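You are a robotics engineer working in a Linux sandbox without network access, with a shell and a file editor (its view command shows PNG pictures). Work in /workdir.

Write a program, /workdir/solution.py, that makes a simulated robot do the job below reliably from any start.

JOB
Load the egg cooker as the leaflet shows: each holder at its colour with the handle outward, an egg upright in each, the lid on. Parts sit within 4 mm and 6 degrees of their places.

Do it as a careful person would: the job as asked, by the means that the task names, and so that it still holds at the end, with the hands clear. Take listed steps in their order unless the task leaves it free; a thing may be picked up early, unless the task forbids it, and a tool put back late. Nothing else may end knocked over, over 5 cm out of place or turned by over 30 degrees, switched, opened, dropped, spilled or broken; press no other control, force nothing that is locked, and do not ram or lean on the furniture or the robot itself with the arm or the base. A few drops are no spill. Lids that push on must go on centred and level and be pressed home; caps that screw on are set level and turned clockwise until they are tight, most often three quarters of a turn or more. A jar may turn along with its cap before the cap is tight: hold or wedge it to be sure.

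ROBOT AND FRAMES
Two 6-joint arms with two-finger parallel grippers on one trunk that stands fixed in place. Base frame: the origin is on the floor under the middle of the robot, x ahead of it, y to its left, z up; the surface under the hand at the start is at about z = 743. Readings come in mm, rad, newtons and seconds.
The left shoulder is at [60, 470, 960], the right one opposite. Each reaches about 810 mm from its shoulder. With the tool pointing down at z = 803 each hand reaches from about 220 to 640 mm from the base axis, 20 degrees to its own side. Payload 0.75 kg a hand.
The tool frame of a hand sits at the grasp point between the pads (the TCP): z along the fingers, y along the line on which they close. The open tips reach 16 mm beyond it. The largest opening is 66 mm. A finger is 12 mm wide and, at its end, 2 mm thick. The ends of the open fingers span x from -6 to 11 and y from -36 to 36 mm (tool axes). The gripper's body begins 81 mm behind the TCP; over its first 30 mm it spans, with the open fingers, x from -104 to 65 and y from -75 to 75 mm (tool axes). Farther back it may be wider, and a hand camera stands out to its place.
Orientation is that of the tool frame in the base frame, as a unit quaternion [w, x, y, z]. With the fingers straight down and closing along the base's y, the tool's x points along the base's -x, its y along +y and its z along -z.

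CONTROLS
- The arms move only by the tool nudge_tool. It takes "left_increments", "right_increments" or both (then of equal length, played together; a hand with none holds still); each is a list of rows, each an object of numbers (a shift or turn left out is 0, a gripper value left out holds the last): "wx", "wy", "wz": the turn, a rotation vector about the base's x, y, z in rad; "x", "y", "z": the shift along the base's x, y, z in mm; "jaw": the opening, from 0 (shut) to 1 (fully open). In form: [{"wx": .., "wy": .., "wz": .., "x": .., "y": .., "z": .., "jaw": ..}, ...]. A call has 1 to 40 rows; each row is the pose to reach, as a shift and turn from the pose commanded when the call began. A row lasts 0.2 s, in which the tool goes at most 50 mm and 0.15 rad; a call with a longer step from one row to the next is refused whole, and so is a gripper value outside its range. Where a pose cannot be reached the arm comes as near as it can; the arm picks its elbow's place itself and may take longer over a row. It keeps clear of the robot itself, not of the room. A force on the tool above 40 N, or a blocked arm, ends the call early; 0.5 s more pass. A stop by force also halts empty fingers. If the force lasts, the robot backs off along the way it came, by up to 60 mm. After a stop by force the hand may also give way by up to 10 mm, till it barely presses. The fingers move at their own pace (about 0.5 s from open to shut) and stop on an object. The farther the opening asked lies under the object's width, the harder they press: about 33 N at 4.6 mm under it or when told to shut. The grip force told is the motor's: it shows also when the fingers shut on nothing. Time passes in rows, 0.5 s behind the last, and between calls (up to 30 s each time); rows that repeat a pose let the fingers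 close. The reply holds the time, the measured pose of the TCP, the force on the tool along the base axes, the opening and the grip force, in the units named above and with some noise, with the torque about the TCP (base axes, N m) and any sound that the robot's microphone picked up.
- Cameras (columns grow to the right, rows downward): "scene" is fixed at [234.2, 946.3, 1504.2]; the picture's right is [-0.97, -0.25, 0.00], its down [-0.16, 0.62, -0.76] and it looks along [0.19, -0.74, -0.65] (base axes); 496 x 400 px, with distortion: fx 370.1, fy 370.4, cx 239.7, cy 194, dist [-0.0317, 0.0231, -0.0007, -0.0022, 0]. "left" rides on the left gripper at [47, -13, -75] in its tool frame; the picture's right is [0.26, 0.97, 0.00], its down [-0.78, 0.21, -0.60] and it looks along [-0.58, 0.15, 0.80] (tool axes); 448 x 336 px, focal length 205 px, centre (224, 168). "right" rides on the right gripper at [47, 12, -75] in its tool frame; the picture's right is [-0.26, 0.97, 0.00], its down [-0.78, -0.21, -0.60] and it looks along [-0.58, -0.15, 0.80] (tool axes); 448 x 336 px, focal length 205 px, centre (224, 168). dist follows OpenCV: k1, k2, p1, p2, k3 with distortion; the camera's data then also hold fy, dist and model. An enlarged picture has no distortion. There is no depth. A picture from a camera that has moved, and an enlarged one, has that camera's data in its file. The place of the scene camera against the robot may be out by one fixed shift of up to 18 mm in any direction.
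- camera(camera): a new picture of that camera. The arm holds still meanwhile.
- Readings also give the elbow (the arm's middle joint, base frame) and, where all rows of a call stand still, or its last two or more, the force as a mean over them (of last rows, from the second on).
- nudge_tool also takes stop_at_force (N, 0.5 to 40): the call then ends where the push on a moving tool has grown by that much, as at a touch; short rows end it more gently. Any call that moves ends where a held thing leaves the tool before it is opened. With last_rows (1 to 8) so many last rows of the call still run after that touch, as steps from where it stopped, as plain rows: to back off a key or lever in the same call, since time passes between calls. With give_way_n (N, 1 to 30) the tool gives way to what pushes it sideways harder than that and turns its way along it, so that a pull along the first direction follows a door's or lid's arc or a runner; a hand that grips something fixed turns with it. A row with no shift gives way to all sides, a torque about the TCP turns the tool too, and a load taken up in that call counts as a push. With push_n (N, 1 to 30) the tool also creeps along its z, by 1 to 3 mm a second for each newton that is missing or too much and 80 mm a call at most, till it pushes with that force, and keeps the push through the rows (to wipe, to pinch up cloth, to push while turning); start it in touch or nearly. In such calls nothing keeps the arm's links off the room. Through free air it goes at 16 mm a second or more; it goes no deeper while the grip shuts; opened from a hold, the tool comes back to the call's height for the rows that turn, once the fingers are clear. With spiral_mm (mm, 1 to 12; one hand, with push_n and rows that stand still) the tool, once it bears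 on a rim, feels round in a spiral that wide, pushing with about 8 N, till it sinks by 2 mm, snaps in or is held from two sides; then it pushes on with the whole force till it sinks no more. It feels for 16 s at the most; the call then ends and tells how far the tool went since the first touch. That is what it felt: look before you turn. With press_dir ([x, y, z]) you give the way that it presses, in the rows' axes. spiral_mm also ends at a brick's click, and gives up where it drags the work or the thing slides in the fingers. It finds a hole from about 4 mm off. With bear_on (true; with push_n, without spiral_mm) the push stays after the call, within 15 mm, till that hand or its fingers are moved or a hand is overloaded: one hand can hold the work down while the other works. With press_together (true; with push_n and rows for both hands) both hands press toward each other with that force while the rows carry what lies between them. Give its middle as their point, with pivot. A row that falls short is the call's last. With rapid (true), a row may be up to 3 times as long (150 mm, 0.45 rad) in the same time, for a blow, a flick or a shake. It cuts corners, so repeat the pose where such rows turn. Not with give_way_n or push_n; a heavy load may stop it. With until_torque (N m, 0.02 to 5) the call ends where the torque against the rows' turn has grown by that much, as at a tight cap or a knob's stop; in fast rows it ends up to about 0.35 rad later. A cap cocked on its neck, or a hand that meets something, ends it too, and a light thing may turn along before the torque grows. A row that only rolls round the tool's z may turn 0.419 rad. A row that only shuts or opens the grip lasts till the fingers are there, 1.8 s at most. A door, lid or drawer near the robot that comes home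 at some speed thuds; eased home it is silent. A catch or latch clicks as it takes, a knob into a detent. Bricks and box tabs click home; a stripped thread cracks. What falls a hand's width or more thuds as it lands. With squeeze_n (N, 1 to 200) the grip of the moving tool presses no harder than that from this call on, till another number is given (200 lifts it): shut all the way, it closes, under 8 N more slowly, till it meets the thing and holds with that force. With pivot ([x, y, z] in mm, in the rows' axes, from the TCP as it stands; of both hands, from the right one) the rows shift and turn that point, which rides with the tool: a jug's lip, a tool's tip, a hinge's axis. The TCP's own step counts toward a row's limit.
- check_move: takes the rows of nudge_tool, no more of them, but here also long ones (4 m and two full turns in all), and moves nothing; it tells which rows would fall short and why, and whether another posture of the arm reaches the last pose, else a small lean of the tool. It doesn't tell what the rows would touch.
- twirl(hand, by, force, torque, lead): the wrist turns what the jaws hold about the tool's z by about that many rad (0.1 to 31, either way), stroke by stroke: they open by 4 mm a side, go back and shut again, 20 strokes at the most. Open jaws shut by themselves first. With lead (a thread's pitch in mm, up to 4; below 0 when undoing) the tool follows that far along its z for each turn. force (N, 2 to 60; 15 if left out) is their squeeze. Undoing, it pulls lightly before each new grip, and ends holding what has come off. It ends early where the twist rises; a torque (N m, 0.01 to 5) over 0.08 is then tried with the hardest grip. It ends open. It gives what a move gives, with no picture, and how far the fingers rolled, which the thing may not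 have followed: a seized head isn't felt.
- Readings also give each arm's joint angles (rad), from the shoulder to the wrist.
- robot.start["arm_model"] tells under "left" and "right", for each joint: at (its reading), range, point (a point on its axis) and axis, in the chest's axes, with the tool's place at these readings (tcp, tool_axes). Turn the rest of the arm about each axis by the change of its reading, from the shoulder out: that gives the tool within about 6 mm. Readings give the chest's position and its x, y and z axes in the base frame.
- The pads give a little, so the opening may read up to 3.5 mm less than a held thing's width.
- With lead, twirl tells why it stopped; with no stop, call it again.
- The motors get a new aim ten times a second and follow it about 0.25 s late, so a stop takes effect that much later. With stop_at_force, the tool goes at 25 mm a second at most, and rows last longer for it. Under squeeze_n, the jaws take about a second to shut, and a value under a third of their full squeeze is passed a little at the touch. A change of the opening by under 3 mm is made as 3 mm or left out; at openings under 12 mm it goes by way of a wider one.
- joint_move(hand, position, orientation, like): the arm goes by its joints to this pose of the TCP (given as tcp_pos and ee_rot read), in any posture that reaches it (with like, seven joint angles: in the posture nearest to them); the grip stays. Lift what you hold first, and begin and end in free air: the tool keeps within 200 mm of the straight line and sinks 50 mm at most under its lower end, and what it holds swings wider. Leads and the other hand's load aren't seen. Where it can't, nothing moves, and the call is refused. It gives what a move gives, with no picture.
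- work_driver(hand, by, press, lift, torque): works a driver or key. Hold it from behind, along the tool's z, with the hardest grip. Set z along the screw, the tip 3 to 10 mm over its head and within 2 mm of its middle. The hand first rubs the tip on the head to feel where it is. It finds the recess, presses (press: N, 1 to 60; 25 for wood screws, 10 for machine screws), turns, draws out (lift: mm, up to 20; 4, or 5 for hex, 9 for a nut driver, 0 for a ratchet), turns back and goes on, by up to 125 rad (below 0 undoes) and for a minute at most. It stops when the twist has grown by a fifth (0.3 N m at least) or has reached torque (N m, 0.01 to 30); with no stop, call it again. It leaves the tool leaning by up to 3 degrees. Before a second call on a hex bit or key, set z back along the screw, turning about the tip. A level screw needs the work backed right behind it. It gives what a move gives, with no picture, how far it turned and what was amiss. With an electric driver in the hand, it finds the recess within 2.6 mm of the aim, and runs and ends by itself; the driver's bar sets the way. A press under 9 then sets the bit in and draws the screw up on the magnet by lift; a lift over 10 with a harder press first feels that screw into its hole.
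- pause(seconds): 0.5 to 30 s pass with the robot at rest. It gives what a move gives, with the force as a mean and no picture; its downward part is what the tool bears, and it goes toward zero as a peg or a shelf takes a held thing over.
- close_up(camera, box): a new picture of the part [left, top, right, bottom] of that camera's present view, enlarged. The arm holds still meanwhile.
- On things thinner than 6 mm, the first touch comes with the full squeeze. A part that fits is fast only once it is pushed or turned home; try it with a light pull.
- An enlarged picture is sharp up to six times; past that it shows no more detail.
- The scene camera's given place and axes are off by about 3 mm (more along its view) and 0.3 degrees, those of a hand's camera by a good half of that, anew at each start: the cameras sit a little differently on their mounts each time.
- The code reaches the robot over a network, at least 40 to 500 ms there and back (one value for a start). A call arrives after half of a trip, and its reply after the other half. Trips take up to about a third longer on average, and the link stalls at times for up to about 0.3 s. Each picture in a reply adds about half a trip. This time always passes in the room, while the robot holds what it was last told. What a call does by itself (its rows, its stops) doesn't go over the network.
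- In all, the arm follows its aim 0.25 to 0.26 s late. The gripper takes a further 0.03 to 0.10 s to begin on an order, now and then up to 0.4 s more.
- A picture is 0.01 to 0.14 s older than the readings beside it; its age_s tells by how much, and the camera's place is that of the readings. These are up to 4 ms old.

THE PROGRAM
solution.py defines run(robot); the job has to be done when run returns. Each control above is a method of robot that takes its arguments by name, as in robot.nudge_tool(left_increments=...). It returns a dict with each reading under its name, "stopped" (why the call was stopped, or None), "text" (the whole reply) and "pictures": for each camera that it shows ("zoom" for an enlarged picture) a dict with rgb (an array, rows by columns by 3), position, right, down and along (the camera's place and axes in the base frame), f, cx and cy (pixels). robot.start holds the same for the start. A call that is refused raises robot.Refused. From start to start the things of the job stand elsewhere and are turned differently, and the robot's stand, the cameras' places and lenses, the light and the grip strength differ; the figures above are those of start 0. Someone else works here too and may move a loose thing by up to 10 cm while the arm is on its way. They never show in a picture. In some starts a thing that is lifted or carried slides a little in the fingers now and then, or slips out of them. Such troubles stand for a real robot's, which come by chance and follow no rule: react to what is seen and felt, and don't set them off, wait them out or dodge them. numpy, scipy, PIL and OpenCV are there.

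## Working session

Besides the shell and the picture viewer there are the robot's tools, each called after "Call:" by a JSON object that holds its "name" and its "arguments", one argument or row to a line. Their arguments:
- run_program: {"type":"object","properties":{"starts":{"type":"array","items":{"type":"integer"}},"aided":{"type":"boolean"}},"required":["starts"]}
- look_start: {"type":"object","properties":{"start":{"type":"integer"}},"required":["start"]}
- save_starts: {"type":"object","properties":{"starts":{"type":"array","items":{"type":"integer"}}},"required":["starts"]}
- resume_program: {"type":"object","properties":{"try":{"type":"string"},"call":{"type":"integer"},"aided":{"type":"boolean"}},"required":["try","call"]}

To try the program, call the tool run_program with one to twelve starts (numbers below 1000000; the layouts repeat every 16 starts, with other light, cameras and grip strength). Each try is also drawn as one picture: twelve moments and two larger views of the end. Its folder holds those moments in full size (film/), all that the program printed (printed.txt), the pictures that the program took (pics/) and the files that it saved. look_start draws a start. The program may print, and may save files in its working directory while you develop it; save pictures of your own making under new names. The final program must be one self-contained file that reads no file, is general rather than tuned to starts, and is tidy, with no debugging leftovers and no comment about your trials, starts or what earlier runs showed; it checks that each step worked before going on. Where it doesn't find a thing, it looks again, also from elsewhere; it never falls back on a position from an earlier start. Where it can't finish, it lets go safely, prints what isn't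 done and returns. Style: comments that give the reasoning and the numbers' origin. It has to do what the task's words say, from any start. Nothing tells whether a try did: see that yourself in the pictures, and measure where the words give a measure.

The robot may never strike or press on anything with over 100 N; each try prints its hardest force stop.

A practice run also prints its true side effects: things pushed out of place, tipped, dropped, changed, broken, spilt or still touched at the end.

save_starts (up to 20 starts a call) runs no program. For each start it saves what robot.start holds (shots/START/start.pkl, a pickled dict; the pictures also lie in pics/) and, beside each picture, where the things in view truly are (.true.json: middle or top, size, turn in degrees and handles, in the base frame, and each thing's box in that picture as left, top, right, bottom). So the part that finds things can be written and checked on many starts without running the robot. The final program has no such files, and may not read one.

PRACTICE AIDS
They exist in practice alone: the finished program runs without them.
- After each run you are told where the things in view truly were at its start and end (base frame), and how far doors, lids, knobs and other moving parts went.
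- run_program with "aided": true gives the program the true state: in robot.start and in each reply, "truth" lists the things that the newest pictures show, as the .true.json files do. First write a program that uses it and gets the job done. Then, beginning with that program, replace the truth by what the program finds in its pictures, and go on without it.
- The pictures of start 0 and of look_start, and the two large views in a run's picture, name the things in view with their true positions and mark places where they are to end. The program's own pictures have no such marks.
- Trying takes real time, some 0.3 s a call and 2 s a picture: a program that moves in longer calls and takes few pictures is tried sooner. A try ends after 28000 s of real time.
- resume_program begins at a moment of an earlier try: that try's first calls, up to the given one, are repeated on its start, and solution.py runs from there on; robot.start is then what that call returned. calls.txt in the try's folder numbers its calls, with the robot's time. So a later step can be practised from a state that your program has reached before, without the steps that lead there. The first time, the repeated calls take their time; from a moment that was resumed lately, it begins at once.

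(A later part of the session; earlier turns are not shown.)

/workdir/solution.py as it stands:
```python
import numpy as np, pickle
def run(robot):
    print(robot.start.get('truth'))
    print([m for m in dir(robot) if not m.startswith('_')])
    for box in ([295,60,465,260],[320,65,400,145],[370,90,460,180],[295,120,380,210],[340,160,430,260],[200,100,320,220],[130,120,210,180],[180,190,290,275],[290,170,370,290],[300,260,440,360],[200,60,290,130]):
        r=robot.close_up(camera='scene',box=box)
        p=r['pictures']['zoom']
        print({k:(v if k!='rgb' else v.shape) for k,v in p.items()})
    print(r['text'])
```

```bash
cd /workdir; ls runs/003_start3 runs/003_start3/pics; head -c 5000 runs/003_start3/printed.txt; cat runs/003_start3/calls.txt
cat > mont.py <<'E'
import sys,cv2,numpy as np
def mont(files,out,cols=3,scale=1):
    ims=[cv2.imread(f) if isinstance(f,str) else f for f in files]
    h=max(i.shape[0] for i in ims); w=max(i.shape[1] for i in ims)
    rows=(len(ims)+cols-1)//cols
    M=np.zeros((rows*h,cols*w,3),np.uint8)
    for k,i in enumerate(ims):
        M[k//cols*h:k//cols*h+i.shape[0],k%cols*w:k%cols*w+i.shape[1]]=i
        if isinstance(files[k],str): cv2.putText(M,files[k].split('/')[-1][:-4],(k%cols*w+3,k//cols*h+12),0,.4,(0,255,255),1)
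    if scale!=1: M=cv2.resize(M,None,fx=scale,fy=scale,interpolation=cv2.INTER_AREA if scale<1 else cv2.INTER_CUBIC)
    cv2.imwrite(out,M)
if __name__=='__main__':
    mont(sys.argv[4:],sys.argv[1],int(sys.argv[2]),float(sys.argv[3]))
E
python3 mont.py v/a.png 3 1.2 runs/003_start3/pics/00[1-6]*zoom*.png;python3 mont.py v/b.png 3 1.2 runs/003_start3/pics/00[7-9]*zoom*.png runs/003_start3/pics/01*zoom*.png
```

```text
runs/003_start3:
calls.txt
film
film.png
pics
printed.txt
solution.py

runs/003_start3/pics:
000_left.json
000_left.png
000_right.json
000_right.png
000_scene.json
000_scene.png
001_zoom.json
001_zoom.png
002_zoom.json
002_zoom.png
003_zoom.json
003_zoom.png
004_zoom.json
004_zoom.png
005_zoom.json
005_zoom.png
006_zoom.json
006_zoom.png
007_zoom.json
007_zoom.png
008_zoom.json
008_zoom.png
009_zoom.json
009_zoom.png
010_zoom.json
010_zoom.png
012_zoom.json
012_zoom.png
[{'name': 'element guard', 'centre': [311.0, 236.0, 755.0], 'size': [200.0, 138.0, 34.0], 'yaw': -110.0, 'tilt': 0, 'foot_top_z': [738.0, 772.0]}, {'name': 'holder grid', 'centre': [552.0, 350.0, 764.0], 'size': [199.0, 137.0, 52.0], 'yaw': -111.0, 'tilt': 0, 'foot_top_z': [738.0, 790.0]}, {'name': 'red egg holder', 'centre': [637.0, -292.0, 795.0], 'size': [50.0, 60.0, 114.0], 'yaw': 96.0, 'tilt': 0, 'foot_top_z': [738.0, 852.0]}, {'name': 'brown egg', 'centre': [582.0, -388.0, 773.0], 'size': [43.0, 43.0, 57.0], 'yaw': -79.0, 'tilt': 0, 'foot_top_z': [744.0, 801.0]}, {'name': 'yellow egg holder', 'centre': [371.0, -92.0, 795.0], 'size': [50.0, 60.0, 114.0], 'yaw': -179.0, 'tilt': 0, 'foot_top_z': [738.0, 852.0]}, {'name': 'brown egg', 'centre': [412.0, -437.0, 767.0], 'size': [43.0, 43.0, 57.0], 'yaw': -95.0, 'tilt': 0, 'foot_top_z': [738.0, 795.0]}, {'name': 'green egg holder', 'centre':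 [621.0, -183.0, 795.0], 'size': [50.0, 60.0, 114.0], 'yaw': 77.0, 'tilt': 0, 'foot_top_z': [738.0, 852.0]}, {'name': 'brown egg', 'centre': [647.0, -375.0, 773.0], 'size': [43.0, 43.0, 57.0], 'yaw': -79.0, 'tilt': 0, 'foot_top_z': [744.0, 801.0]}, {'name': 'blue egg holder', 'centre': [352.0, -182.0, 795.0], 'size': [50.0, 60.0, 114.0], 'yaw': 152.0, 'tilt': 0, 'foot_top_z': [738.0, 852.0]}, {'name': 'brown egg', 'centre': [660.0, -439.0, 773.0], 'size': [43.0, 43.0, 57.0], 'yaw': -79.0, 'tilt': 0, 'foot_top_z': [744.0, 801.0]}, {'name': 'white egg holder', 'centre': [626.0, -94.0, 795.0], 'size': [50.0, 60.0, 114.0], 'yaw': -170.0, 'tilt': 0, 'foot_top_z': [738.0, 852.0]}, {'name': 'brown egg', 'centre': [712.0, -362.0, 773.0], 'size': [43.0, 43.0, 57.0], 'yaw': -79.0, 'tilt': 0, 'foot_top_z': [744.0, 801.0]}, {'name': 'black egg holder', 'centre': [479.0, -151.0, 795.0], 'size': [50.0, 60.0, 114.0], 'yaw': -163.0, 'tilt': 0, 'foot_top_z': [738.0, 852.0]}, {'name': 'brown egg', 'centre': [725.0, -426.0, 773.0], 'size': [43.0, 43.0, 57.0], 'yaw': -79.0, 'tilt': 0, 'foot_top_z': [744.0, 801.0]}, {'name': 'cooker lid', 'centre': [593.0, 563.0, 754.0], 'size': [228.0, 116.0, 32.0], 'yaw': 13.0, 'tilt': 0, 'foot_top_z': [738.0, 770.0]}]
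['Refused', 'start']
{'position': array([  270.1, -1013.4,  1645.5]), 'right': array([ 0.9804, -0.1972,  0.    ]), 'down': array([-0.128 , -0.6362, -0.7609]), 'along': array([ 0.15  ,  0.7459, -0.6489]), 'f': 1034.2, 'cx': -20.3, 'cy': 264.0, 'age_s': 0.069, 'rgb': (394, 496, 3)}
{'position': array([  270.1, -1013.4,  1645.5]), 'right': array([ 0.9804, -0.1972,  0.    ]), 'down': array([-0.128 , -0.6362, -0.7609]), 'along': array([ 0.15  ,  0.7459, -0.6489]), 'f': 2586.1, 'cx': -343.9, 'cy': 634.1, 'age_s': 0.054, 'rgb': (394, 496, 3)}
{'position': array([  270.1, -1013.4,  1645.5]), 'right': array([ 0.9804, -0.1972,  0.    ]), 'down': array([-0.128 , -0.6362, -0.7609]), 'along': array([ 0.15  ,  0.7459, -0.6489]), 'f': 2299.0, 'cx': -520.0, 'cy': 455.2, 'age_s': 0.07, 'rgb': (394, 496, 3)}
{'position': array([  270.1, -1013.4,  1645.5]), 'right': array([ 0.9804, -0.1972,  0.    ]), 'down': array([-0.128 , -0.6362, -0.7609]), 'along': array([ 0.15  ,  0.7459, -0.6489]), 'f': 2307.7, 'cx': -180.7, 'cy': 324.0, 'age_s': 0.082, 'rgb': (394, 496, 3)}
{'position': array([  270.1, -1013.4,  1645.5]), 'right': array([ 0.9804, -0.1972,  0.    ]), 'down': array([-0.128 , -0.6362, -0.7609]), 'along': array([ 0.15  ,  0.7459, -0.6489]), 'f': 2071.0, 'cx': -324.8, 'cy': 133.8, 'age_s': 0.1, 'rgb': (394, 496, 3)}
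{'position': array([  270.1, -1013.4,  1645.5]), 'right': array([ 0.9804, -0.1972,  0.    ]), 'down': array([-0.128 , -0.6362, -0.7609]), 'along': array([ 0.15  ,  0.7459, -0.6489]), 'f': 1734.4, 'cx': 180.9, 'cy': 308.7, 'age_s': 0.076, 'rgb': (394, 496, 3)}
{'position': array([  270.1, -1013.4,  1645.5]), 'right': array([ 0.9804, -0.1972,  0.    ]), 'down': array([-0.128 , -0.6362, -0.7609]), 'along': array([ 0.15  ,  0.7459, -0.6489]), 'f': 3274.1, 'cx': 679.8, 'cy': 469.3, 'age_s': 0.074, 'rgb': (394, 496, 3)}
{'position': array([  270.1, -1013.4,  1645.5]), 'right': array([ 0.9804, -0.1972,  0.    ]), 'down': array([-0.128 , -0.6362, -0.7609]), 'along': array([ 0.15  ,  0.7459, -0.6489]), 'f': 2379.5, 'cx': 268.6, 'cy': 23.4, 'age_s': 0.063, 'rgb': (394, 496, 3)}
{'position': array([  270.1, -1013.4,  1645.5]), 'right': array([ 0.9804, -0.1972,  0.    ]), 'down': array([-0.128 , -0.6362, -0.7609]), 'along': array([ 0.15  ,  0.7459, -0.6489]), 'f': 1730.8, 'cx': -49.1, 'cy': 78.5, 'age_s': 0.095, 'rgb': (394, 496, 3)}
{'position': array([  270.1, -1013.4,  1645.5]), 'right': array([ 0.9804, -0.1972,  0.    ]), 'down': array([-0.128 , -0.6362, -0.7609]), 'along': array([ 0.15  ,  0.7459, -0.6489]), 'f': 1846.6, 'cx': -211.3, 'cy': -211.1, 'age_s': 0.071, 'rgb': (394, 496, 3)}
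{'position': array([  270.1, -1013.4,  1645.5]), 'right': array([ 0.9804, -0.1972,  0.    ]), 'down': array([-0.128 , -0.6362, -0.7609]), 'along': array([ 0.15  ,  0.7459, -0.6489]), 'f': 2903.2, 'cx': 218.2, 'cy': 741.6,1 0.2 s close_up
2 0.8 s close_up
3 1.3 s close_up
4 1.8 s close_up
5 2.4 s close_up
6 2.9 s close_up
7 3.5 s close_up
8 4.1 s close_up
9 4.6 s close_up
10 5.1 s close_up
11 5.6 s close_up
```

View /workdir/v/a.png

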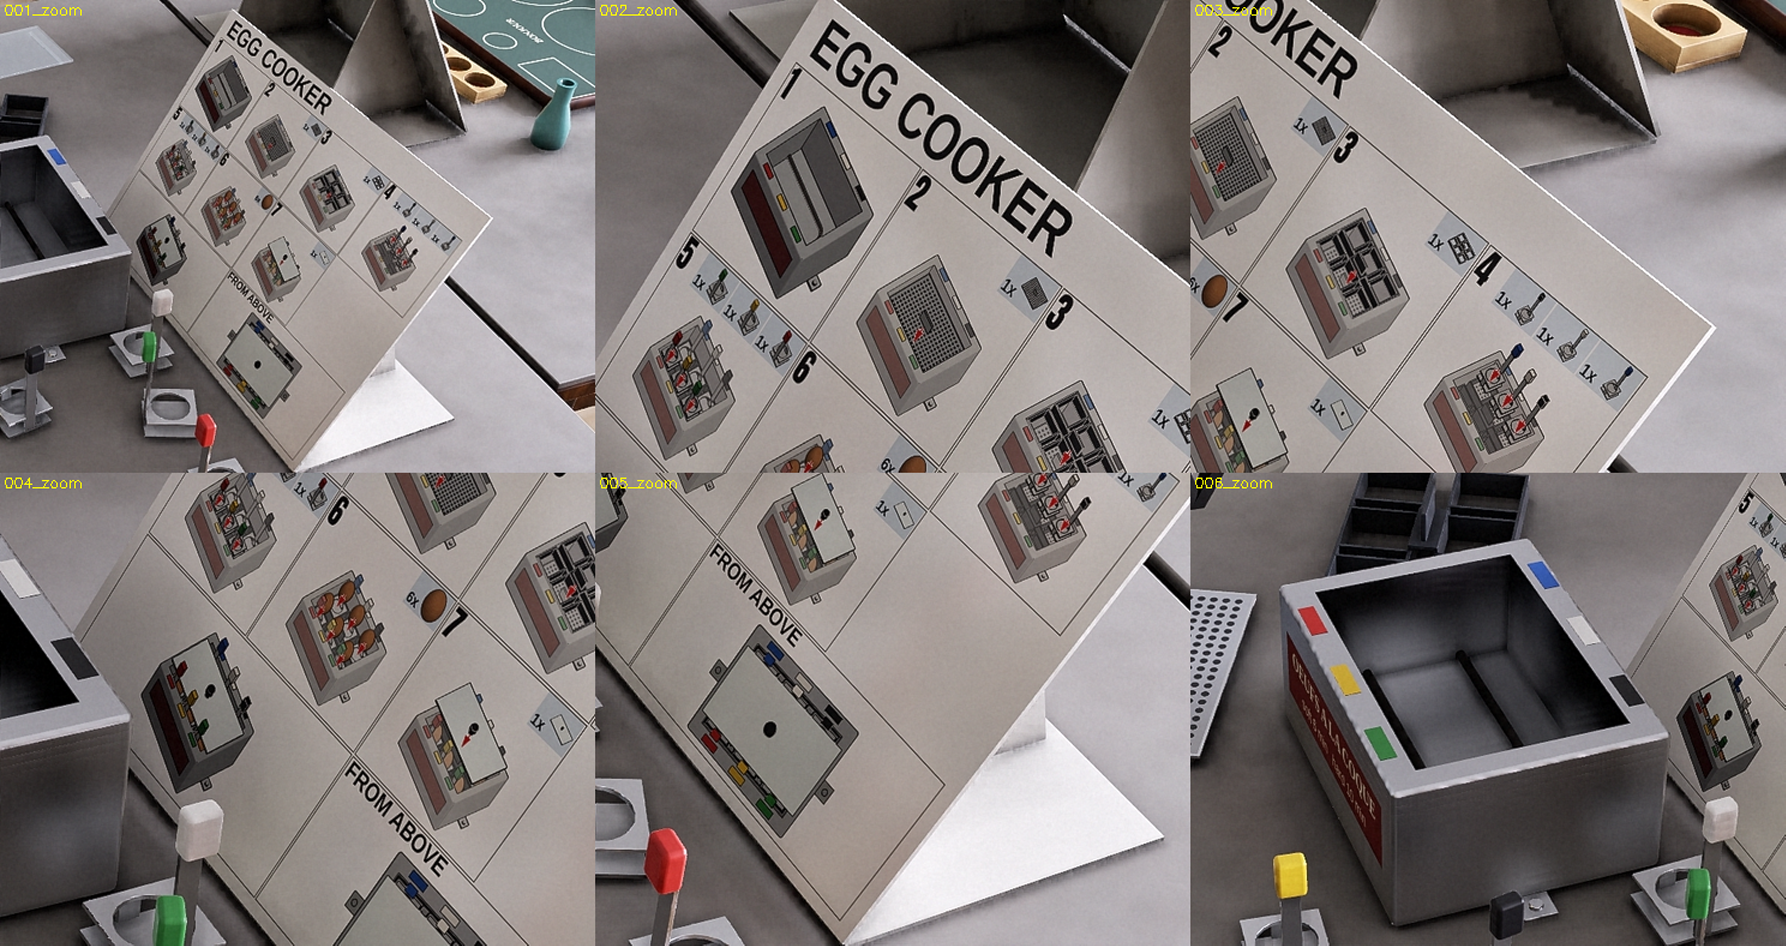

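View /workdir/v/b.png

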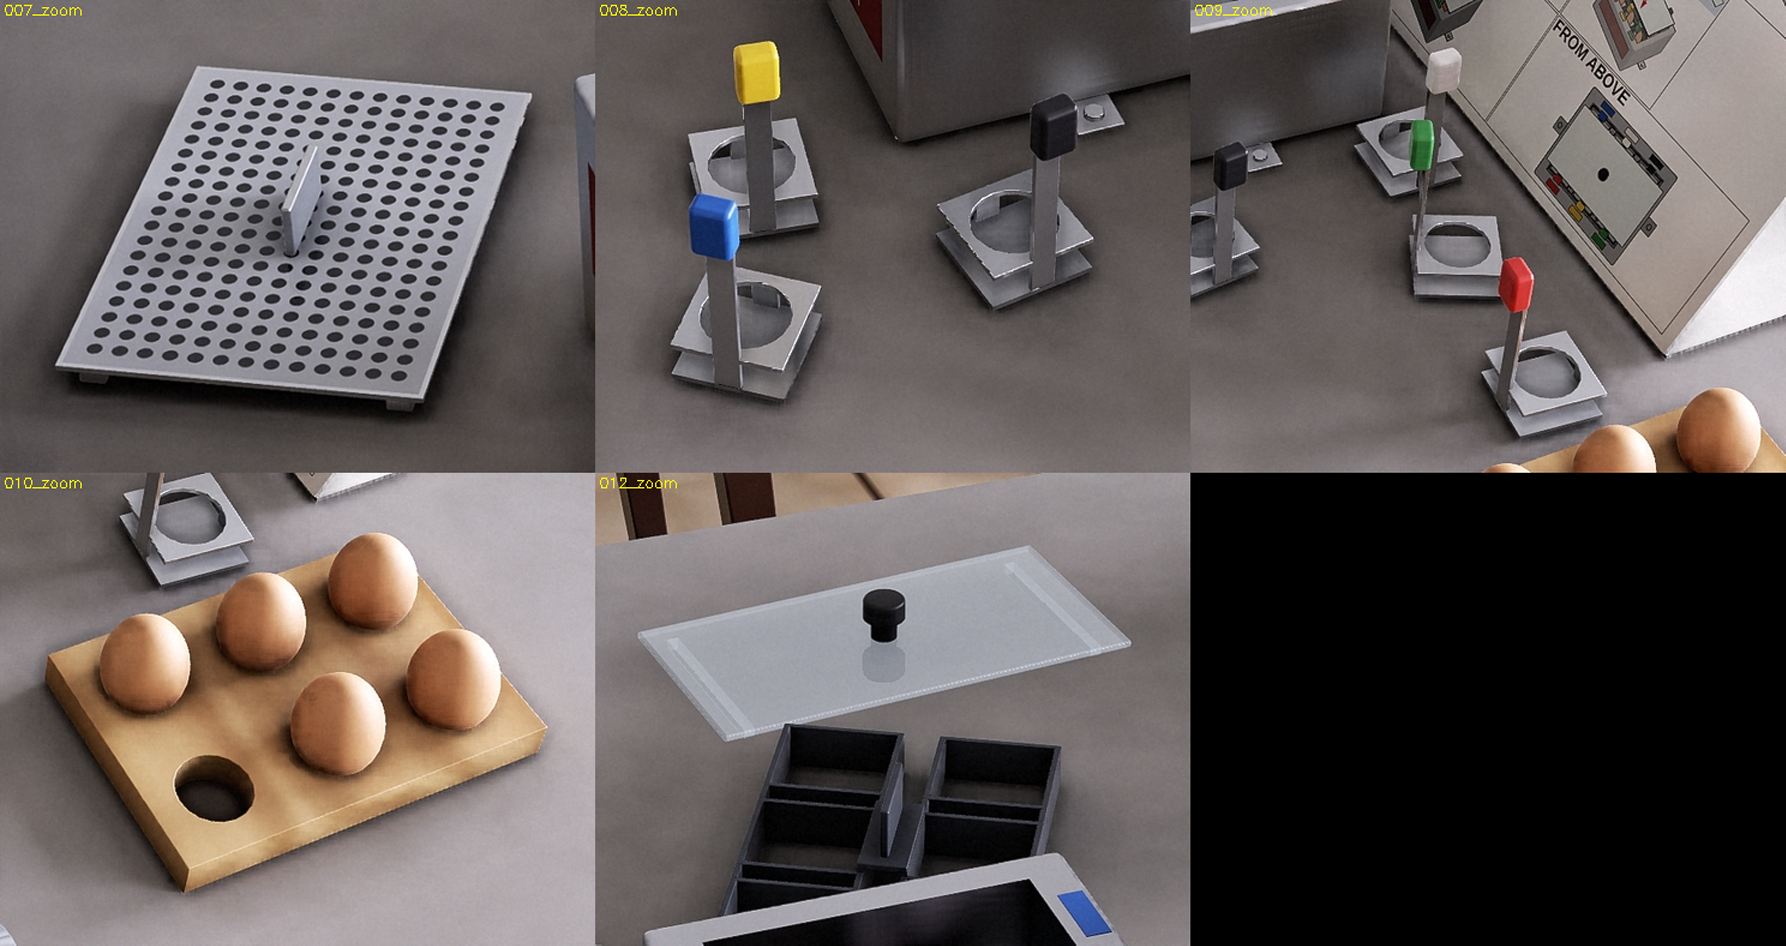

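View /workdir/runs/003_start3/film.png

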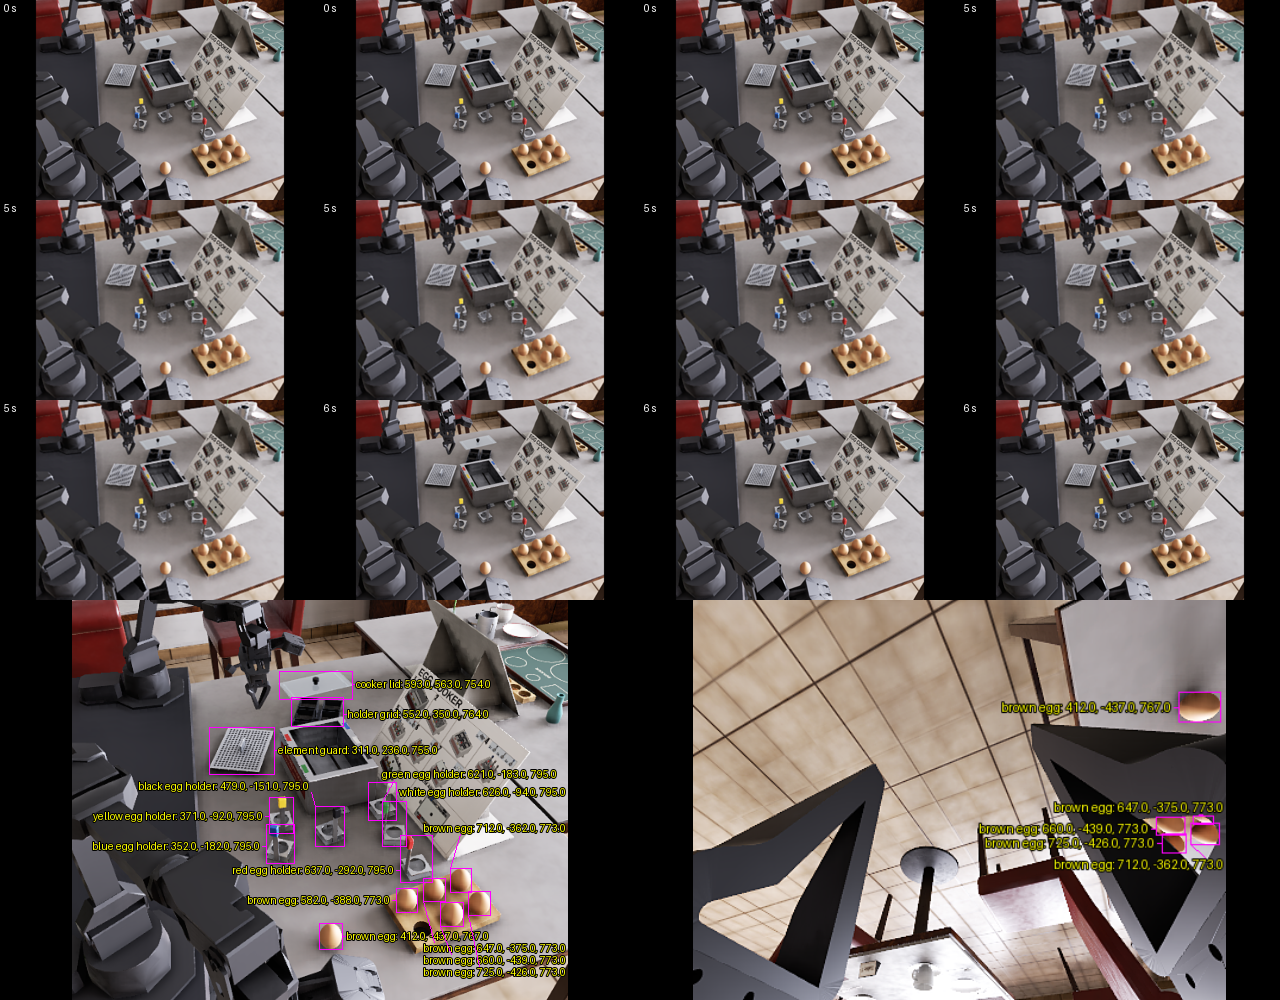

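Call:
{"name": "save_starts", "arguments": {
  "starts": [16,23,39,19,1007,500007]
}}

```text
shots/16: start.pkl, pics/000_scene.true.json, pics/000_right.true.json, pics/000_left.true.json
shots/23: start.pkl, pics/000_scene.true.json, pics/000_right.true.json, pics/000_left.true.json
shots/39: start.pkl, pics/000_scene.true.json, pics/000_right.true.json, pics/000_left.true.json
shots/19: start.pkl, pics/000_scene.true.json, pics/000_right.true.json, pics/000_left.true.json
shots/1007: start.pkl, pics/000_scene.true.json, pics/000_right.true.json, pics/000_left.true.json
shots/500007: start.pkl, pics/000_scene.true.json, pics/000_right.true.json, pics/000_left.true.json
```

```bash
cd /workdir; python3 -c "
import json,pickle
for s in [0,16,3,19,7,23,39,500007,15,1007]:
    seen={}
    for c in ['scene','left','right']:
        d=json.load(open(f'shots/{s}/pics/000_{c}.true.json'))
        for t in d['things']:
            seen[(t['name'],tuple(t['centre']))]=t
    d=pickle.load(open(f'shots/{s}/start.pkl','rb'))
    print(s,d['pictures']['scene']['position'],d['pictures']['scene']['f'],d['pictures']['left']['f'],d['pictures']['right']['f'],d['chest position'],d['left_tcp_pos'])
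    print('  ',' | '.join(f\"{k[0].replace(' egg holder','H').replace('brown ','')} {k[1][0]:.0f},{k[1][1]:.0f},{k[1][2]:.0f} y{t['yaw']:.0f}\" for k,t in sorted(seen.items()) if 'brown' not in k[0]))
"
```

```text
0 [ 234.2  946.3 1504.2] 370.1 205.1 205.1 [0.2, 0.1, 959.9] [348.4, 48.4, 997.8]
   blackH 364,-203,800 y152 | blueH 464,-261,800 y-83 | cooker lid 667,592,759 y-176 | element guard 271,272,760 y39 | greenH 552,-212,800 y117 | holder grid 564,351,769 y69 | redH 641,-173,800 y75 | whiteH 590,-53,800 y-50 | yellowH 338,41,800 y-119
16 [ 217.6  806.9 1676.7] 347.8 205.1 205.1 [-0.1, 0.1, 959.8] [288.4, 5.6, 1048.9]
   blackH 364,-203,801 y152 | blueH 464,-261,801 y-83 | cooker lid 667,592,760 y-176 | egg board 577,-404,754 y-63 | element guard 271,272,761 y39 | greenH 552,-212,801 y117 | holder grid 564,351,770 y69 | redH 641,-173,801 y75 | whiteH 590,-53,801 y-50 | yellowH 338,41,801 y-119
3 [  270.1 -1013.4  1645.5] 528.3 205.1 205.1 [-0.1, -0.1, 960.0] [346.8, 63.5, 1020.0]
   blackH 479,-151,795 y-163 | blueH 352,-182,795 y152 | cooker lid 593,563,754 y13 | element guard 311,236,755 y-110 | greenH 621,-183,795 y77 | holder grid 552,350,764 y-111 | redH 637,-292,795 y96 | whiteH 626,-94,795 y-170 | yellowH 371,-92,795 y-179
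19 [  258.8 -1006.7  1833.7] 528.3 205.1 205.1 [0.0, 0.2, 959.9] [350.5, 31.5, 992.7]
   blackH 479,-151,795 y-163 | blueH 352,-182,795 y152 | cooker lid 593,563,754 y13 | egg board 654,-407,748 y-79 | element guard 311,236,755 y-110 | greenH 621,-183,795 y77 | holder grid 552,350,764 y-111 | redH 637,-292,795 y96 | whiteH 626,-94,795 y-170 | yellowH 371,-92,795 y-179
7 [ 210.6 1194.8 1919.9] 417.3 205.1 205.1 [-0.1, 0.1, 959.9] [327.3, 134.8, 1002.8]
   blackH 547,-119,803 y-117 | blueH 400,-134,803 y173 | cooker lid 571,667,762 y51 | element guard 427,406,763 y128 | greenH 566,-24,803 y85 | holder grid 809,417,772 y-91 | redH 658,-187,803 y68 | whiteH 749,3,803 y-74 | yellowH 459,-51,803 y20
23 [   6.8 -402.  1718.9] 390.5 205.1 205.1 [-0.1, -0.1, 960.0] [309.3, 173.3, 1080.5]
   blackH 500,-67,801 y-117 | blueH 353,-81,801 y173 | cooker lid 525,720,760 y51 | egg board 586,-252,754 y-93 | element guard 380,459,761 y128 | greenH 519,28,801 y85 | holder grid 762,470,770 y-91 | redH 611,-135,801 y68 | whiteH 702,55,801 y-74 | yellowH 412,2,801 y20
39 [  44.7 1332.6 1755.5] 457.8 205.1 205.1 [0.0, 0.0, 960.0] [318.8, 155.4, 1063.1]
   blackH 500,-67,790 y-117 | blueH 353,-81,790 y173 | cooker lid 525,720,749 y51 | egg board 586,-252,743 y-93 | element guard 380,459,750 y128 | greenH 519,28,790 y85 | holder grid 762,470,759 y-91 | redH 611,-135,790 y68 | whiteH 702,55,790 y-74 | yellowH 412,2,790 y20
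500007 [ -28.5 1315.3 1854.9] 474.7 205.1 205.1 [-0.0, -0.3, 960.1] [325.2, 140.1, 1054.2]
   blackH 553,-20,807 y-117 | blueH 406,-34,807 y173 | cooker lid 577,767,766 y51 | element guard 433,506,767 y128 | greenH 572,75,807 y85 | holder grid 815,517,776 y-91 | redH 664,-88,807 y68 | whiteH 754,103,807 y-74 | yellowH 465,49,807 y20
15 [  70.6  870.4 1527.6] 364.8 205.1 205.1 [0.2, -0.0, 960.0] [286.8, 38.3, 1035.4]
   blackH 488,-146,801 y84 | blueH 348,-166,801 y-147 | cooker lid 536,576,760 y-11 | egg board 533,-417,754 y-91 | element guard 325,354,761 y-129 | greenH 637,-149,801 y106 | holder grid 659,376,770 y-88 | redH 609,-266,801 y116 | whiteH 675,-41,801 y60 | yellowH 305,-33,801 y113
1007 [ 355.6  918.7 1561.2] 327.9 205.1 205.1 [-0.1, -0.1, 959.9] [349.7, 47.1, 996.4]
   blackH 488,-146,798 y84 | blueH 348,-166,798 y-147 | cooker lid 536,576,757 y-11 | egg board 533,-416,751 y-91 | element guard 325,354,758 y-129 | greenH 637,-149,798 y106 | holder grid 659,376,767 y-88 | redH 609,-265,798 y116 | whiteH 675,-41,798 y60 | yellowH 305,-32,798 y113
```

```bash
cd /workdir; mkdir -p dev; cat > dev/base0.py <<'E'
import numpy as np, pickle, cv2
from scipy.spatial.transform import Rotation as Rot
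def quat2R(q): return Rot.from_quat([q[1],q[2],q[3],q[0]]).as_matrix()
def rv(v): return Rot.from_rotvec(v).as_matrix()
def logR(R): return Rot.from_matrix(R).as_rotvec()
DOWN=np.diag([-1.,1,-1])
def tool(yaw,tilt=0,az=0):
    a=np.radians(az)
    return rv(np.radians(tilt)*np.array([np.sin(a),-np.cos(a),0]))@rv([0,0,np.radians(yaw)])@DOWN
def proj(p,X):
    X=np.atleast_2d(X)-p['position']
    x=X@p['right'];y=X@p['down'];z=X@p['along']
    x=x/z;y=y/z
    if p.get('dist') is not None:
        k1,k2,p1,p2,k3=p['dist'];r=x*x+y*y;g=1+k1*r+k2*r*r+k3*r**3
        x,y=x*g+2*p1*x*y+p2*(r+2*x*x),y*g+p1*(r+2*y*y)+2*p2*x*y
    return np.c_[p['f']*x+p['cx'],p.get('fy',p['f'])*y+p['cy']]
class Ex:
    def __init__(s,robot):
        s.r=robot;s.last=robot.start;s.log=[('start',robot.start)]
        s.cmd={h:[np.array(s.last[h+'_tcp_pos']),quat2R(s.last[h+'_ee_rot'])] for h in('left','right')}
    def go(s,h,p,R,jaw=None,step=40,rot=.13,hold=2,**kw):
        p0,R0=s.cmd[h];d=np.array(p,float)-p0;w=logR(R@R0.T)
        n=int(max(np.ceil(np.linalg.norm(d)/step),np.ceil(np.linalg.norm(w)/rot),1))
        rows=[]
        for i in list(range(1,n+1))+[n]*hold:
            t=i/n;row=dict(zip(['x','y','z','wx','wy','wz'],map(float,np.r_[d*t,w*t])))
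            if jaw is not None: row['jaw']=jaw
            rows.append(row)
        r=s.r.nudge_tool(**{h+'_increments':rows},**kw);s.last=r
        s.cmd[h]=[np.array(p,float),R]
        print('go',h,np.round(p),'err',np.round(np.array(r[h+'_tcp_pos'])-p,1),np.round(np.degrees(logR(quat2R(r[h+'_ee_rot'])@R.T)),2),'F',r[h+'_wrist_force'],'w',r[h+'_width'],r['stopped'],list(r.get('pictures',{})),r['time'])
        s.log.append(('go',dict(r,hand=h,cmd=(np.array(p,float),R))))
        return r
    def pic(s,c,tag=''):
        r=s.r.camera(camera=c);s.log.append(('pic',dict(r,cam=c,tag=tag,state={k:v for k,v in s.last.items() if k!='pictures'})));return r
    def zoom(s,c,box,tag=''):
        r=s.r.close_up(camera=c,box=[int(b) for b in box]);s.log.append(('zoom',dict(r,cam=c,tag=tag,box=box,state={k:v for k,v in s.last.items() if k!='pictures'})));return r
    def szoom(s,X,size,tag=''):
        p=s.r.start['pictures']['scene'];u=proj(p,X)[0];w=size*p['f']/((np.array(X)-p['position'])@p['along'])/2
        u=np.clip(u,[w,w*.8],[496-w,400-w*.8])
        return s.zoom('scene',[u[0]-w,u[1]-w*.8,u[0]+w,u[1]+w*.8],tag)
    def save(s): pickle.dump(s.log,open('log.pkl','wb'))
E
cat dev/base0.py > solution.py; cat >> solution.py <<'E'
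def run(robot):
    e=Ex(robot)
    try:
        r=e.pic('left'); print(r['text'], list(r.keys()))
        r=e.go('left',[440,90,960],tool(0)); print(r['text'])
        e.pic('left')
        e.zoom('left',[0,0,224,168]);e.zoom('left',[224,0,448,168]);r=e.zoom('left',[112,0,336,168]);print(r['text'])
        for p,R in [([520,90,960],tool(0)),([500,60,920],tool(-40,15,-40)),([480,40,920],tool(-90)),([480,110,920],tool(90)),([430,90,920],tool(120)),([480,40,1000],tool(-90)),([480,60,880],tool(-90,20,-45)),([520,0,900],tool(-45,35,-45))]:
            e.go('left',p,R); e.pic('left'); e.szoom(np.array(p)+[0,0,20],420,'both')
        for yaw in (0,-45,-90,-135,-180,-90,0,45,90,120):
            e.go('left',[380,60,960],tool(yaw),jaw=1 if yaw<0 else 0.1); e.szoom([380,60,1040],330,'hand')
        for j in (0,.1,.25,.45,.65,.85,1):
            e.go('left',[330,650,900],tool(30),jaw=j); e.pic('left','jaw')
        for p,R in [([330,236,880],tool(0)),([311,210,860],tool(-110)),([560,350,880],tool(0)),([550,330,880],tool(-111)),([620,563,880],tool(13)),([593,580,880],tool(100))]:
            e.go('left',p,R); e.pic('left')
        e.go('left',[400,500,1000],tool(0))
        for p,R in [([380,-400,1000],tool(0)),([400,-160,920],tool(0)),([400,-130,900],tool(45)),([480,-150,900],tool(90)),([600,-180,920],tool(30,25,30)),([620,-400,880],tool(0)),([420,-437,840],tool(0))]:
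            e.go('right',p,R); e.pic('right')
        e.szoom([480,80,800],380,'cooker')
    finally: e.save()
E
```

```text
(no output)
```

Call:
{"name": "run_program", "arguments": {
  "starts": [3],
  "aided": true
}}

```text
start 3: the program ran to its end; ended at 130 s after 92 calls; force stops 2, the hardest at 48 N; side effects: none; picture: runs/005_start3/film.png
truly, at the start (base frame, mm): element guard middle [311.0, 236.0, 755.0], turned -110.0 degrees; holder grid middle [552.0, 350.0, 764.0], turned -111.0 degrees; red egg holder middle [637.0, -292.0, 795.0], turned 96.0 degrees; brown egg middle [582.0, -388.0, 773.0], turned -79.0 degrees; yellow egg holder middle [371.0, -92.0, 795.0], turned -179.0 degrees; brown egg middle [412.0, -437.0, 767.0], turned -95.0 degrees; green egg holder middle [621.0, -183.0, 795.0], turned 77.0 degrees; brown egg middle [647.0, -375.0, 773.0], turned -79.0 degrees; blue egg holder middle [352.0, -182.0, 795.0], turned 152.0 degrees; brown egg middle [660.0, -439.0, 773.0], turned -79.0 degrees; white egg holder middle [626.0, -94.0, 795.0], turned -170.0 degrees; brown egg middle [712.0, -362.0, 773.0], turned -79.0 degrees; black egg holder middle [479.0, -151.0, 795.0], turned -163.0 degrees; brown egg middle [725.0, -426.0, 773.0], turned -79.0 degrees; cooker lid middle [593.0, 563.0, 754.0], turned 13.0 degrees
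truly, at the end (base frame, mm): element guard middle [305.0, 238.0, 755.0], turned -109.0 degrees; holder grid middle [633.0, 373.0, 764.0], turned -111.0 degrees; red egg holder middle [637.0, -292.0, 795.0], turned 96.0 degrees; brown egg middle [582.0, -388.0, 773.0], turned -79.0 degrees; yellow egg holder middle [371.0, -92.0, 795.0], turned -179.0 degrees; brown egg middle [412.0, -437.0, 767.0], turned -95.0 degrees; green egg holder middle [621.0, -183.0, 795.0], turned 77.0 degrees; brown egg middle [647.0, -375.0, 773.0], turned -79.0 degrees; blue egg holder middle [352.0, -182.0, 795.0], turned 152.0 degrees; brown egg middle [660.0, -439.0, 773.0], turned -79.0 degrees; white egg holder middle [626.0, -94.0, 795.0], turned -170.0 degrees; brown egg middle [712.0, -362.0, 773.0], turned -79.0 degrees; black egg holder middle [479.0, -151.0, 795.0], turned -163.0 degrees; brown egg middle [725.0, -426.0, 773.0], turned -79.0 degrees; cooker lid middle [593.0, 563.0, 754.0], turned 13.0 degrees; egg board middle [654.0, -407.0, 748.0], turned -79.0 degrees
60 960] err [  20.    43.9 -102.9] [-10.63  -8.07   8.64] F [3.3, -2.9, -1.9] w 7.3 None [] 60.9
go left [330 650 900] err [ 19.6  38.6 -89.9] [-9.81 13.46  9.51] F [-3.2, -2.3, 0.2] w 0.0 None [] 65.8
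go left [330 650 900] err [ 20.   38.1 -89.9] [-10.03  13.41   9.04] F [-1.2, -2.4, 0.4] w 6.0 None [] 67.9
go left [330 650 900] err [ 19.8  38.6 -89.9] [-9.92 13.44  9.04] F [-4.0, -2.8, 0.0] w 15.9 None [] 70.3
go left [330 650 900] err [ 19.5  39.  -89.9] [-9.84 13.58  9.04] F [0.2, 0.2, 0.2] w 30.0 None [] 72.8
go left [330 650 900] err [ 19.8  38.7 -89.9] [-9.91 13.43  8.89] F [-1.4, -0.3, 0.5] w 43.0 None [] 75.1
go left [330 650 900] err [ 19.4  39.1 -89.9] [-9.83 13.57  8.89] F [-0.4, 0.7, -0.5] w 56.0 None [] 77.2
go left [330 650 900] err [ 19.7  38.8 -89.9] [-9.83 13.57  8.78] F [-0.7, 0.0, 0.5] w 66.0 None [] 79.5
go left [330 236 880] err [ 21.2  45.5 -89.1] [-1.27 16.45  9.09] F [-3.8, 2.8, 1.0] w 66.0 None [] 83.5
go left [311 210 860] err [ 55.3  82.4 -77.4] [15.73  0.1  42.87] F [-4.4, 2.0, 2.6] w 66.0 stopped in row 14 (left hand): the force on the tool passed its limit at 40 N (the readings are from after the stop); the commanded pose is now the measured one [] 87.7
go left [560 350 880] err [ 57.7  81.6 -81.7] [-3.65 15.2  43.96] F [-9.6, 0.2, 0.9] w 66.0 None [] 92.6
go left [550 330 880] err [ 64.8 100.3 -81.1] [ 14.54  14.05 143.92] F [-9.4, 1.0, 1.2] w 66.0 None [] 94.3
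go left [620 563 880] err [ 17.6 -46.1 -88.7] [-8.79 12.61 67.55] F [-5.4, -0.1, -0.9] w 66.0 None [] 97.1
go left [593 580 880] err [ 16.7 -44.6 -92.8] [-9.91 -7.27 67.64] F [6.9, 2.2, -3.5] w 66.0 None [] 101.3
go left [ 400  500 1000] err [ 22.9 -44.4 -81. ] [-6.6  14.05 68.4 ] F [5.4, 1.3, -0.9] w 66.0 None [] 105.9
go right [ 380 -400 1000] err [-5.6 -1.1  0.8] [-1.26  0.8  -0.23] F [-4.3, -1.5, -2.3] w 66.0 None [] 109.4
go right [ 400 -160  920] err [-3.  -3.8 -2.1] [-2.06  0.34  0.23] F [-5.2, -4.2, -0.3] w 66.0 None [] 112.6
go right [ 400 -130  900] err [-2.8 -5.9 -1.9] [-1.25 -0.27 -0.59] F [-4.1, -3.8, -0.1] w 66.0 None [] 115.8
go right [ 480 -150  900] err [-5.2 -1.8 -3.1] [-0.24 -0.08 -0.32] F [-6.2, -5.3, -0.8] w 66.0 None [] 119.0
go right [ 600 -180  920] err [-6.7 -0.4 -7. ] [-1.53  0.55  0.23] F [-7.8, -4.3, -0.4] w 66.0 None [] 122.6
go right [ 620 -400  880] err [-3.4 -0.9 -5.1] [-1.26  0.8   0.34] F [-10.5, -1.8, -0.6] w 66.0 None [] 125.6
go right [ 420 -437  840] err [-2.8  1.7 -2.4] [-1.26  0.69  0.11] F [5.1, 1.6, -1.4] w 66.0 None [] 128.7
```

```bash
cd /workdir; ls runs; d=$(ls -d runs/*|tail -1); ls $d $d/pics | grep -v json | tr '\n' ' '; head -c 6000 $d/printed.txt
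```

```text
002_start1
003_start3
005_start3
runs/005_start3: calls.txt film film.png log.pkl pics printed.txt solution.py  runs/005_start3/pics: 000_left.png 000_right.png 000_scene.png 001_left.png 003_left.png 004_zoom.png 005_zoom.png 006_zoom.png 009_left.png 010_zoom.png 012_left.png 013_zoom.png 016_left.png 017_zoom.png 020_left.png 021_zoom.png 023_left.png 024_zoom.png 027_left.png 028_zoom.png 030_left.png 031_zoom.png 034_left.png 035_zoom.png 037_zoom.png 040_zoom.png 042_zoom.png 045_zoom.png 047_zoom.png 050_zoom.png 052_zoom.png 055_zoom.png 057_zoom.png 059_zoom.png 062_left.png 064_left.png 066_left.png 069_left.png 071_left.png 073_left.png 076_left.png 078_left.png 081_left.png 083_left.png 086_left.png 088_left.png 091_left.png 095_right.png 097_right.png 100_right.png 102_right.png 105_right.png 107_right.png 109_right.png 110_zoom.png taken ['stopped', 'text', 'taken', 'truth', 'pictures']
go left [440  90 960] err [-3.3  2.2  1.5] [0.   0.34 0.23] F [-4.6, 5.1, -1.2] w 66.0 None [] 2.3
time: 2.3
left_tcp_pos: [436.7, 92.2, 961.5]
left_ee_rot: [-0.003, -0.002, 1.0, 0.0]
left_wrist_force: [-4.6, 5.1, -1.2]
left_mean force: [-5.32, 5.96, -1.47]
left_torque: [0.0, 0.03, 0.02]
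left_width: 66.0
left_finger_force: 0.0
left_joint angles: [0.785, 0.675, 0.0, 0.88, 0.003, 1.59, 0.789]
left_elbow: [226.1, 304.1, 1156.8]
right_tcp_pos: [252.4, -779.6, 1095.8]
right_ee_rot: [-0.006, 0.001, 1.0, 0.009]
right_wrist_force: [0.5, -2.1, 1.8]
right_mean force: [0.96, -1.62, 1.31]
right_torque: [0.06, 0.06, -0.02]
right_width: 66.0
right_finger_force: 0.1
right_joint angles: [-1.014, 0.04, 0.0, 1.403, -0.002, 1.721, -1.012]
right_elbow: [98.0, -531.1, 1257.2]
left joints allow a turn about the tool's z of: [3.84, -2.269]
chest position: [-0.1, -0.1, 960.0]
chest axes: [[1.0, 0.0, 0.0], [0.0, 1.0, 0.0], [0.0, 0.0, 1.0]]
2.00 times; it has an f, cx and cy of its own
go left [520  90 960] err [-30.2   2.5   0. ] [-0.23  0.    0.34] F [-2.1, 1.9, 1.2] w 66.0 None [] 5.9
go left [500  60 920] err [-31.    3.2 -12.7] [0.23 1.85 0.19] F [6.8, -7.1, -0.4] w 66.0 None [] 9.4
go left [480  40 920] err [-29.1   3.4  -1.2] [-0.08  2.03  0.32] F [2.0, -1.7, 0.7] w 66.0 None [] 13.2
go left [480 110 920] err [-32.9   0.6  -9.5] [ 2.59  0.49 -0.57] F [7.2, -5.7, -0.5] w 66.0 None [] 20.6
go left [430  90 920] err [-30.2   3.5  -7.7] [ 2.98  0.8  -0.31] F [4.6, -4.5, -0.6] w 66.0 None [] 23.9
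go left [ 480   40 1000] err [-78.9  51.2 -78.2] [  -0.      3.85 -143.6 ] F [0.6, -0.9, -0.1] w 66.0 None [] 26.1
go left [480  60 880] err [-82.   42.3 -16.9] [  32.75  -28.29 -137.48] F [-3.8, 3.9, -0.5] w 66.0 stopped in row 5 (left hand): the force on the tool passed its limit at 48 N (the readings are from after the stop); the commanded pose is now the measured one [] 28.9
go left [520   0 900] err [-121.1  100.5  -35.9] [-49.74  52.19 155.53] F [-3.6, 3.9, 0.1] w 66.0 None [] 31.2
go left [380  60 960] err [ 17.9  42.2 -96.4] [-16.5    5.83 126.61] F [-0.6, 1.8, -0.3] w 6.4 None [] 34.0
go left [380  60 960] err [ 17.7  42.9 -93.9] [ -6.44  16.87 127.14] F [-4.3, 3.3, -0.9] w 66.0 None [] 37.1
go left [380  60 960] err [ 22.7  45.  -92.1] [  7.79  17.7  127.71] F [-3.3, 1.9, 0.4] w 66.0 None [] 40.6
go left [380  60 960] err [ 20.5  44.1 -94. ] [ 19.12   7.61 127.32] F [-5.9, 5.4, 0.0] w 66.0 None [] 43.8
go left [380  60 960] err [  7.8  40.7 -95. ] [ 22.43  -7.57 126.74] F [-17.5, 12.9, 3.3] w 65.3 None [] 47.1
go left [380  60 960] err [  13.9   37.9 -103.2] [  9.25  17.5  125.99] F [4.3, -6.8, -0.7] w 66.0 None [] 51.6
go left [380  60 960] err [  20.9   44.  -102.6] [-15.67   5.98 127.09] F [2.0, -1.7, -0.9] w 7.3 None [] 56.0
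go left [380  60 960] err [  20.3   44.  -102.7] [-14.7   -0.25  82.65] F [3.0, -2.5, -2.6] w 7.3 None [] 57.6
go left [380  60 960] err [  19.7   43.4 -102.9] [-12.66  -5.21  37.98] F [3.1, -3.9, -2.3] w 7.3 None [] 59.3
go left [380  60 960] err [  20.    43.9 -102.9] [-10.63  -8.07   8.64] F [3.3, -2.9, -1.9] w 7.3 None [] 60.9
go left [330 650 900] err [ 19.6  38.6 -89.9] [-9.81 13.46  9.51] F [-3.2, -2.3, 0.2] w 0.0 None [] 65.8
go left [330 650 900] err [ 20.   38.1 -89.9] [-10.03  13.41   9.04] F [-1.2, -2.4, 0.4] w 6.0 None [] 67.9
go left [330 650 900] err [ 19.8  38.6 -89.9] [-9.92 13.44  9.04] F [-4.0, -2.8, 0.0] w 15.9 None [] 70.3
go left [330 650 900] err [ 19.5  39.  -89.9] [-9.84 13.58  9.04] F [0.2, 0.2, 0.2] w 30.0 None [] 72.8
go left [330 650 900] err [ 19.8  38.7 -89.9] [-9.91 13.43  8.89] F [-1.4, -0.3, 0.5] w 43.0 None [] 75.1
go left [330 650 900] err [ 19.4  39.1 -89.9] [-9.83 13.57  8.89] F [-0.4, 0.7, -0.5] w 56.0 None [] 77.2
go left [330 650 900] err [ 19.7  38.8 -89.9] [-9.83 13.57  8.78] F [-0.7, 0.0, 0.5] w 66.0 None [] 79.5
go left [330 236 880] err [ 21.2  45.5 -89.1] [-1.27 16.45  9.09] F [-3.8, 2.8, 1.0] w 66.0 None [] 83.5
go left [311 210 860] err [ 55.3  82.4 -77.4] [15.73  0.1  42.87] F [-4.4, 2.0, 2.6] w 66.0 stopped in row 14 (left hand): the force on the tool passed its limit at 40 N (the readings are from after the stop); the commanded pose is now the measured one [] 87.7
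go left [560 350 880] err [ 57.7  81.6 -81.7] [-3.65 15.2  43.96] F [-9.6, 0.2, 0.9] w 66.0 None [] 92.6
go left [550 330 880] err [ 64.8 100.3 -81.1] [ 14.54  14.05 143.92] F [-9.4, 1.0, 1.2] w 66.0 None [] 94.3
go left [620 563 880] err [ 17.6 -46.1 -88.7] [-8.79 12.61 67.55] F [-5.4, -0.1, -0.9] w 66.0 None [] 97.1
go left [593 580 880] err [ 16.7 -44.6 -92.8] [-9.91 -7.27 67.64] F [6.9, 2.2, -3.5] w 66.0 None [] 101.3
go left [ 400  500 1000] err [ 22.9 -44.4 -81. ] [-6.6  14.05 68.4 ] F [5.4, 1.3, -0.9] w 66.0 None [] 105.9
go right [ 380 -400 1000] err [-5.6 -1.1  0.8] [-1.26  0.8  -0.23] F [-4.3, -1.5, -2.3] w 66.0 None [] 109.4
go right [ 400 -160  920] err [-3.  -3.8 -2.1] [-2.06  0.34  0.23] F [-5.2, -4.2, -0.3] w 66.0 None [] 112.6
go right [ 400 -130  900] err [-2.8 -5.9 -1.9] [-1.25 -0.27 -0.59] F [-4.1, -3.8, -0.1] w 66.0 None [] 115.8
go right [ 480 -150  900] err [-5.2 -1.8 -3.1] [-0.24 -0.08 -0.32] F [-6.2, -5.3, -0.8] w 66.0 None [] 119.0
go right [ 600 -180  920] err [-6.7 -0.4 -7. ] [-1.53  0.55  0.23] F [-7.8, -4.3, -0.4] w 66.0 None [] 122.6
go right [ 620 -400  880] err [-3.4 -0.9 -5.1] [-1.26  0.8   0.34] F [-10.5, -1.8, -0.6] w 66.0 None [] 125.6
go right [ 420 -437  840] err [-2.8  1.7 -2.4] [-1.26  0.69  0.11] F [5.1, 1.6, -1.4] w 66.0 None [] 128.7
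```

```bash
cd /workdir; d=runs/005_start3; python3 -c "
import pickle
L=pickle.load(open('$d/log.pkl','rb'))
g=[r for k,r in L if k=='go']
for i in (1,6,7): print([l for l in g[i]['text'].split('\n') if not l.startswith(('right_','chest','left_t','left_e','left_w','left_f','left_m'))]); print(list(g[i].keys()))
"; cd $d/pics; python3 /workdir/mont.py /workdir/v/a.png 4 1 003_left.png 004_zoom.png 006_zoom.png 016_left.png 020_left.png 062_left.png 066_left.png 071_left.png 097_right.png 102_right.png 107_right.png 109_right.png
```

```text
['time: 5.9', 'left_joint angles: [0.719, 1.021, 0.0, 0.23, 0.003, 1.888, 0.726]', 'left hand out of reach, approached as far as the arm can: row 2 (row 2: the arm is stretched; short by 30.0 mm and 0.0 rad)', "left joints allow a turn about the tool's z of: [3.665, -2.269]"]
['stopped', 'text', 'time', 'left_tcp_pos', 'left_ee_rot', 'left_wrist_force', 'left_torque', 'left_width', 'left_finger_force', 'left_joint angles', 'left_elbow', 'left hand out of reach, approached as far as the arm can', 'right_tcp_pos', 'right_ee_rot', 'right_wrist_force', 'right_torque', 'right_width', 'right_finger_force', 'right_joint angles', 'right_elbow', "left joints allow a turn about the tool's z of", 'chest position', 'chest axes', 'truth', 'pictures', 'hand', 'cmd']
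['time: 26.1', 'left_joint angles: [0.846, 0.62, 0.0, 1.114, -0.021, 1.454, 3.053]', 'left hand out of reach, approached as far as the arm can: row 2 (row 2: joint 6 at its end (1 is at the shoulder); short by 5.0 mm and 0.122 rad)', "left joints allow a turn about the tool's z of: [6.109, 0.0]"]
['stopped', 'text', 'time', 'left_tcp_pos', 'left_ee_rot', 'left_wrist_force', 'left_torque', 'left_width', 'left_finger_force', 'left_joint angles', 'left_elbow', 'left hand out of reach, approached as far as the arm can', 'right_tcp_pos', 'right_ee_rot', 'right_wrist_force', 'right_torque', 'right_width', 'right_finger_force', 'right_joint angles', 'right_elbow', "left joints allow a turn about the tool's z of", 'chest position', 'chest axes', 'truth', 'pictures', 'hand', 'cmd']
['time: 28.9', 'left_joint angles: [0.838, 0.463, 0.0, 1.616, -0.037, 0.81, 3.06]', "left joints allow a turn about the tool's z of: [6.109, 0.0]", 'stops so far: 1, the hardest at 48 N', 'stopped in row 5 (left hand): the force on the tool passed its limit at 48 N (the readings are from after the stop); the commanded pose is now the measured one']
['stopped', 'text', 'time', 'left_tcp_pos', 'left_ee_rot', 'left_wrist_force', 'left_torque', 'left_width', 'left_finger_force', 'left_joint angles', 'left_elbow', 'right_tcp_pos', 'right_ee_rot', 'right_wrist_force', 'right_torque', 'right_width', 'right_finger_force', 'right_joint angles', 'right_elbow', "left joints allow a turn about the tool's z of", 'chest position', 'chest axes', 'stops so far', 'stopped in row 5 (left hand)', 'truth', 'pictures', 'hand', 'cmd']
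```

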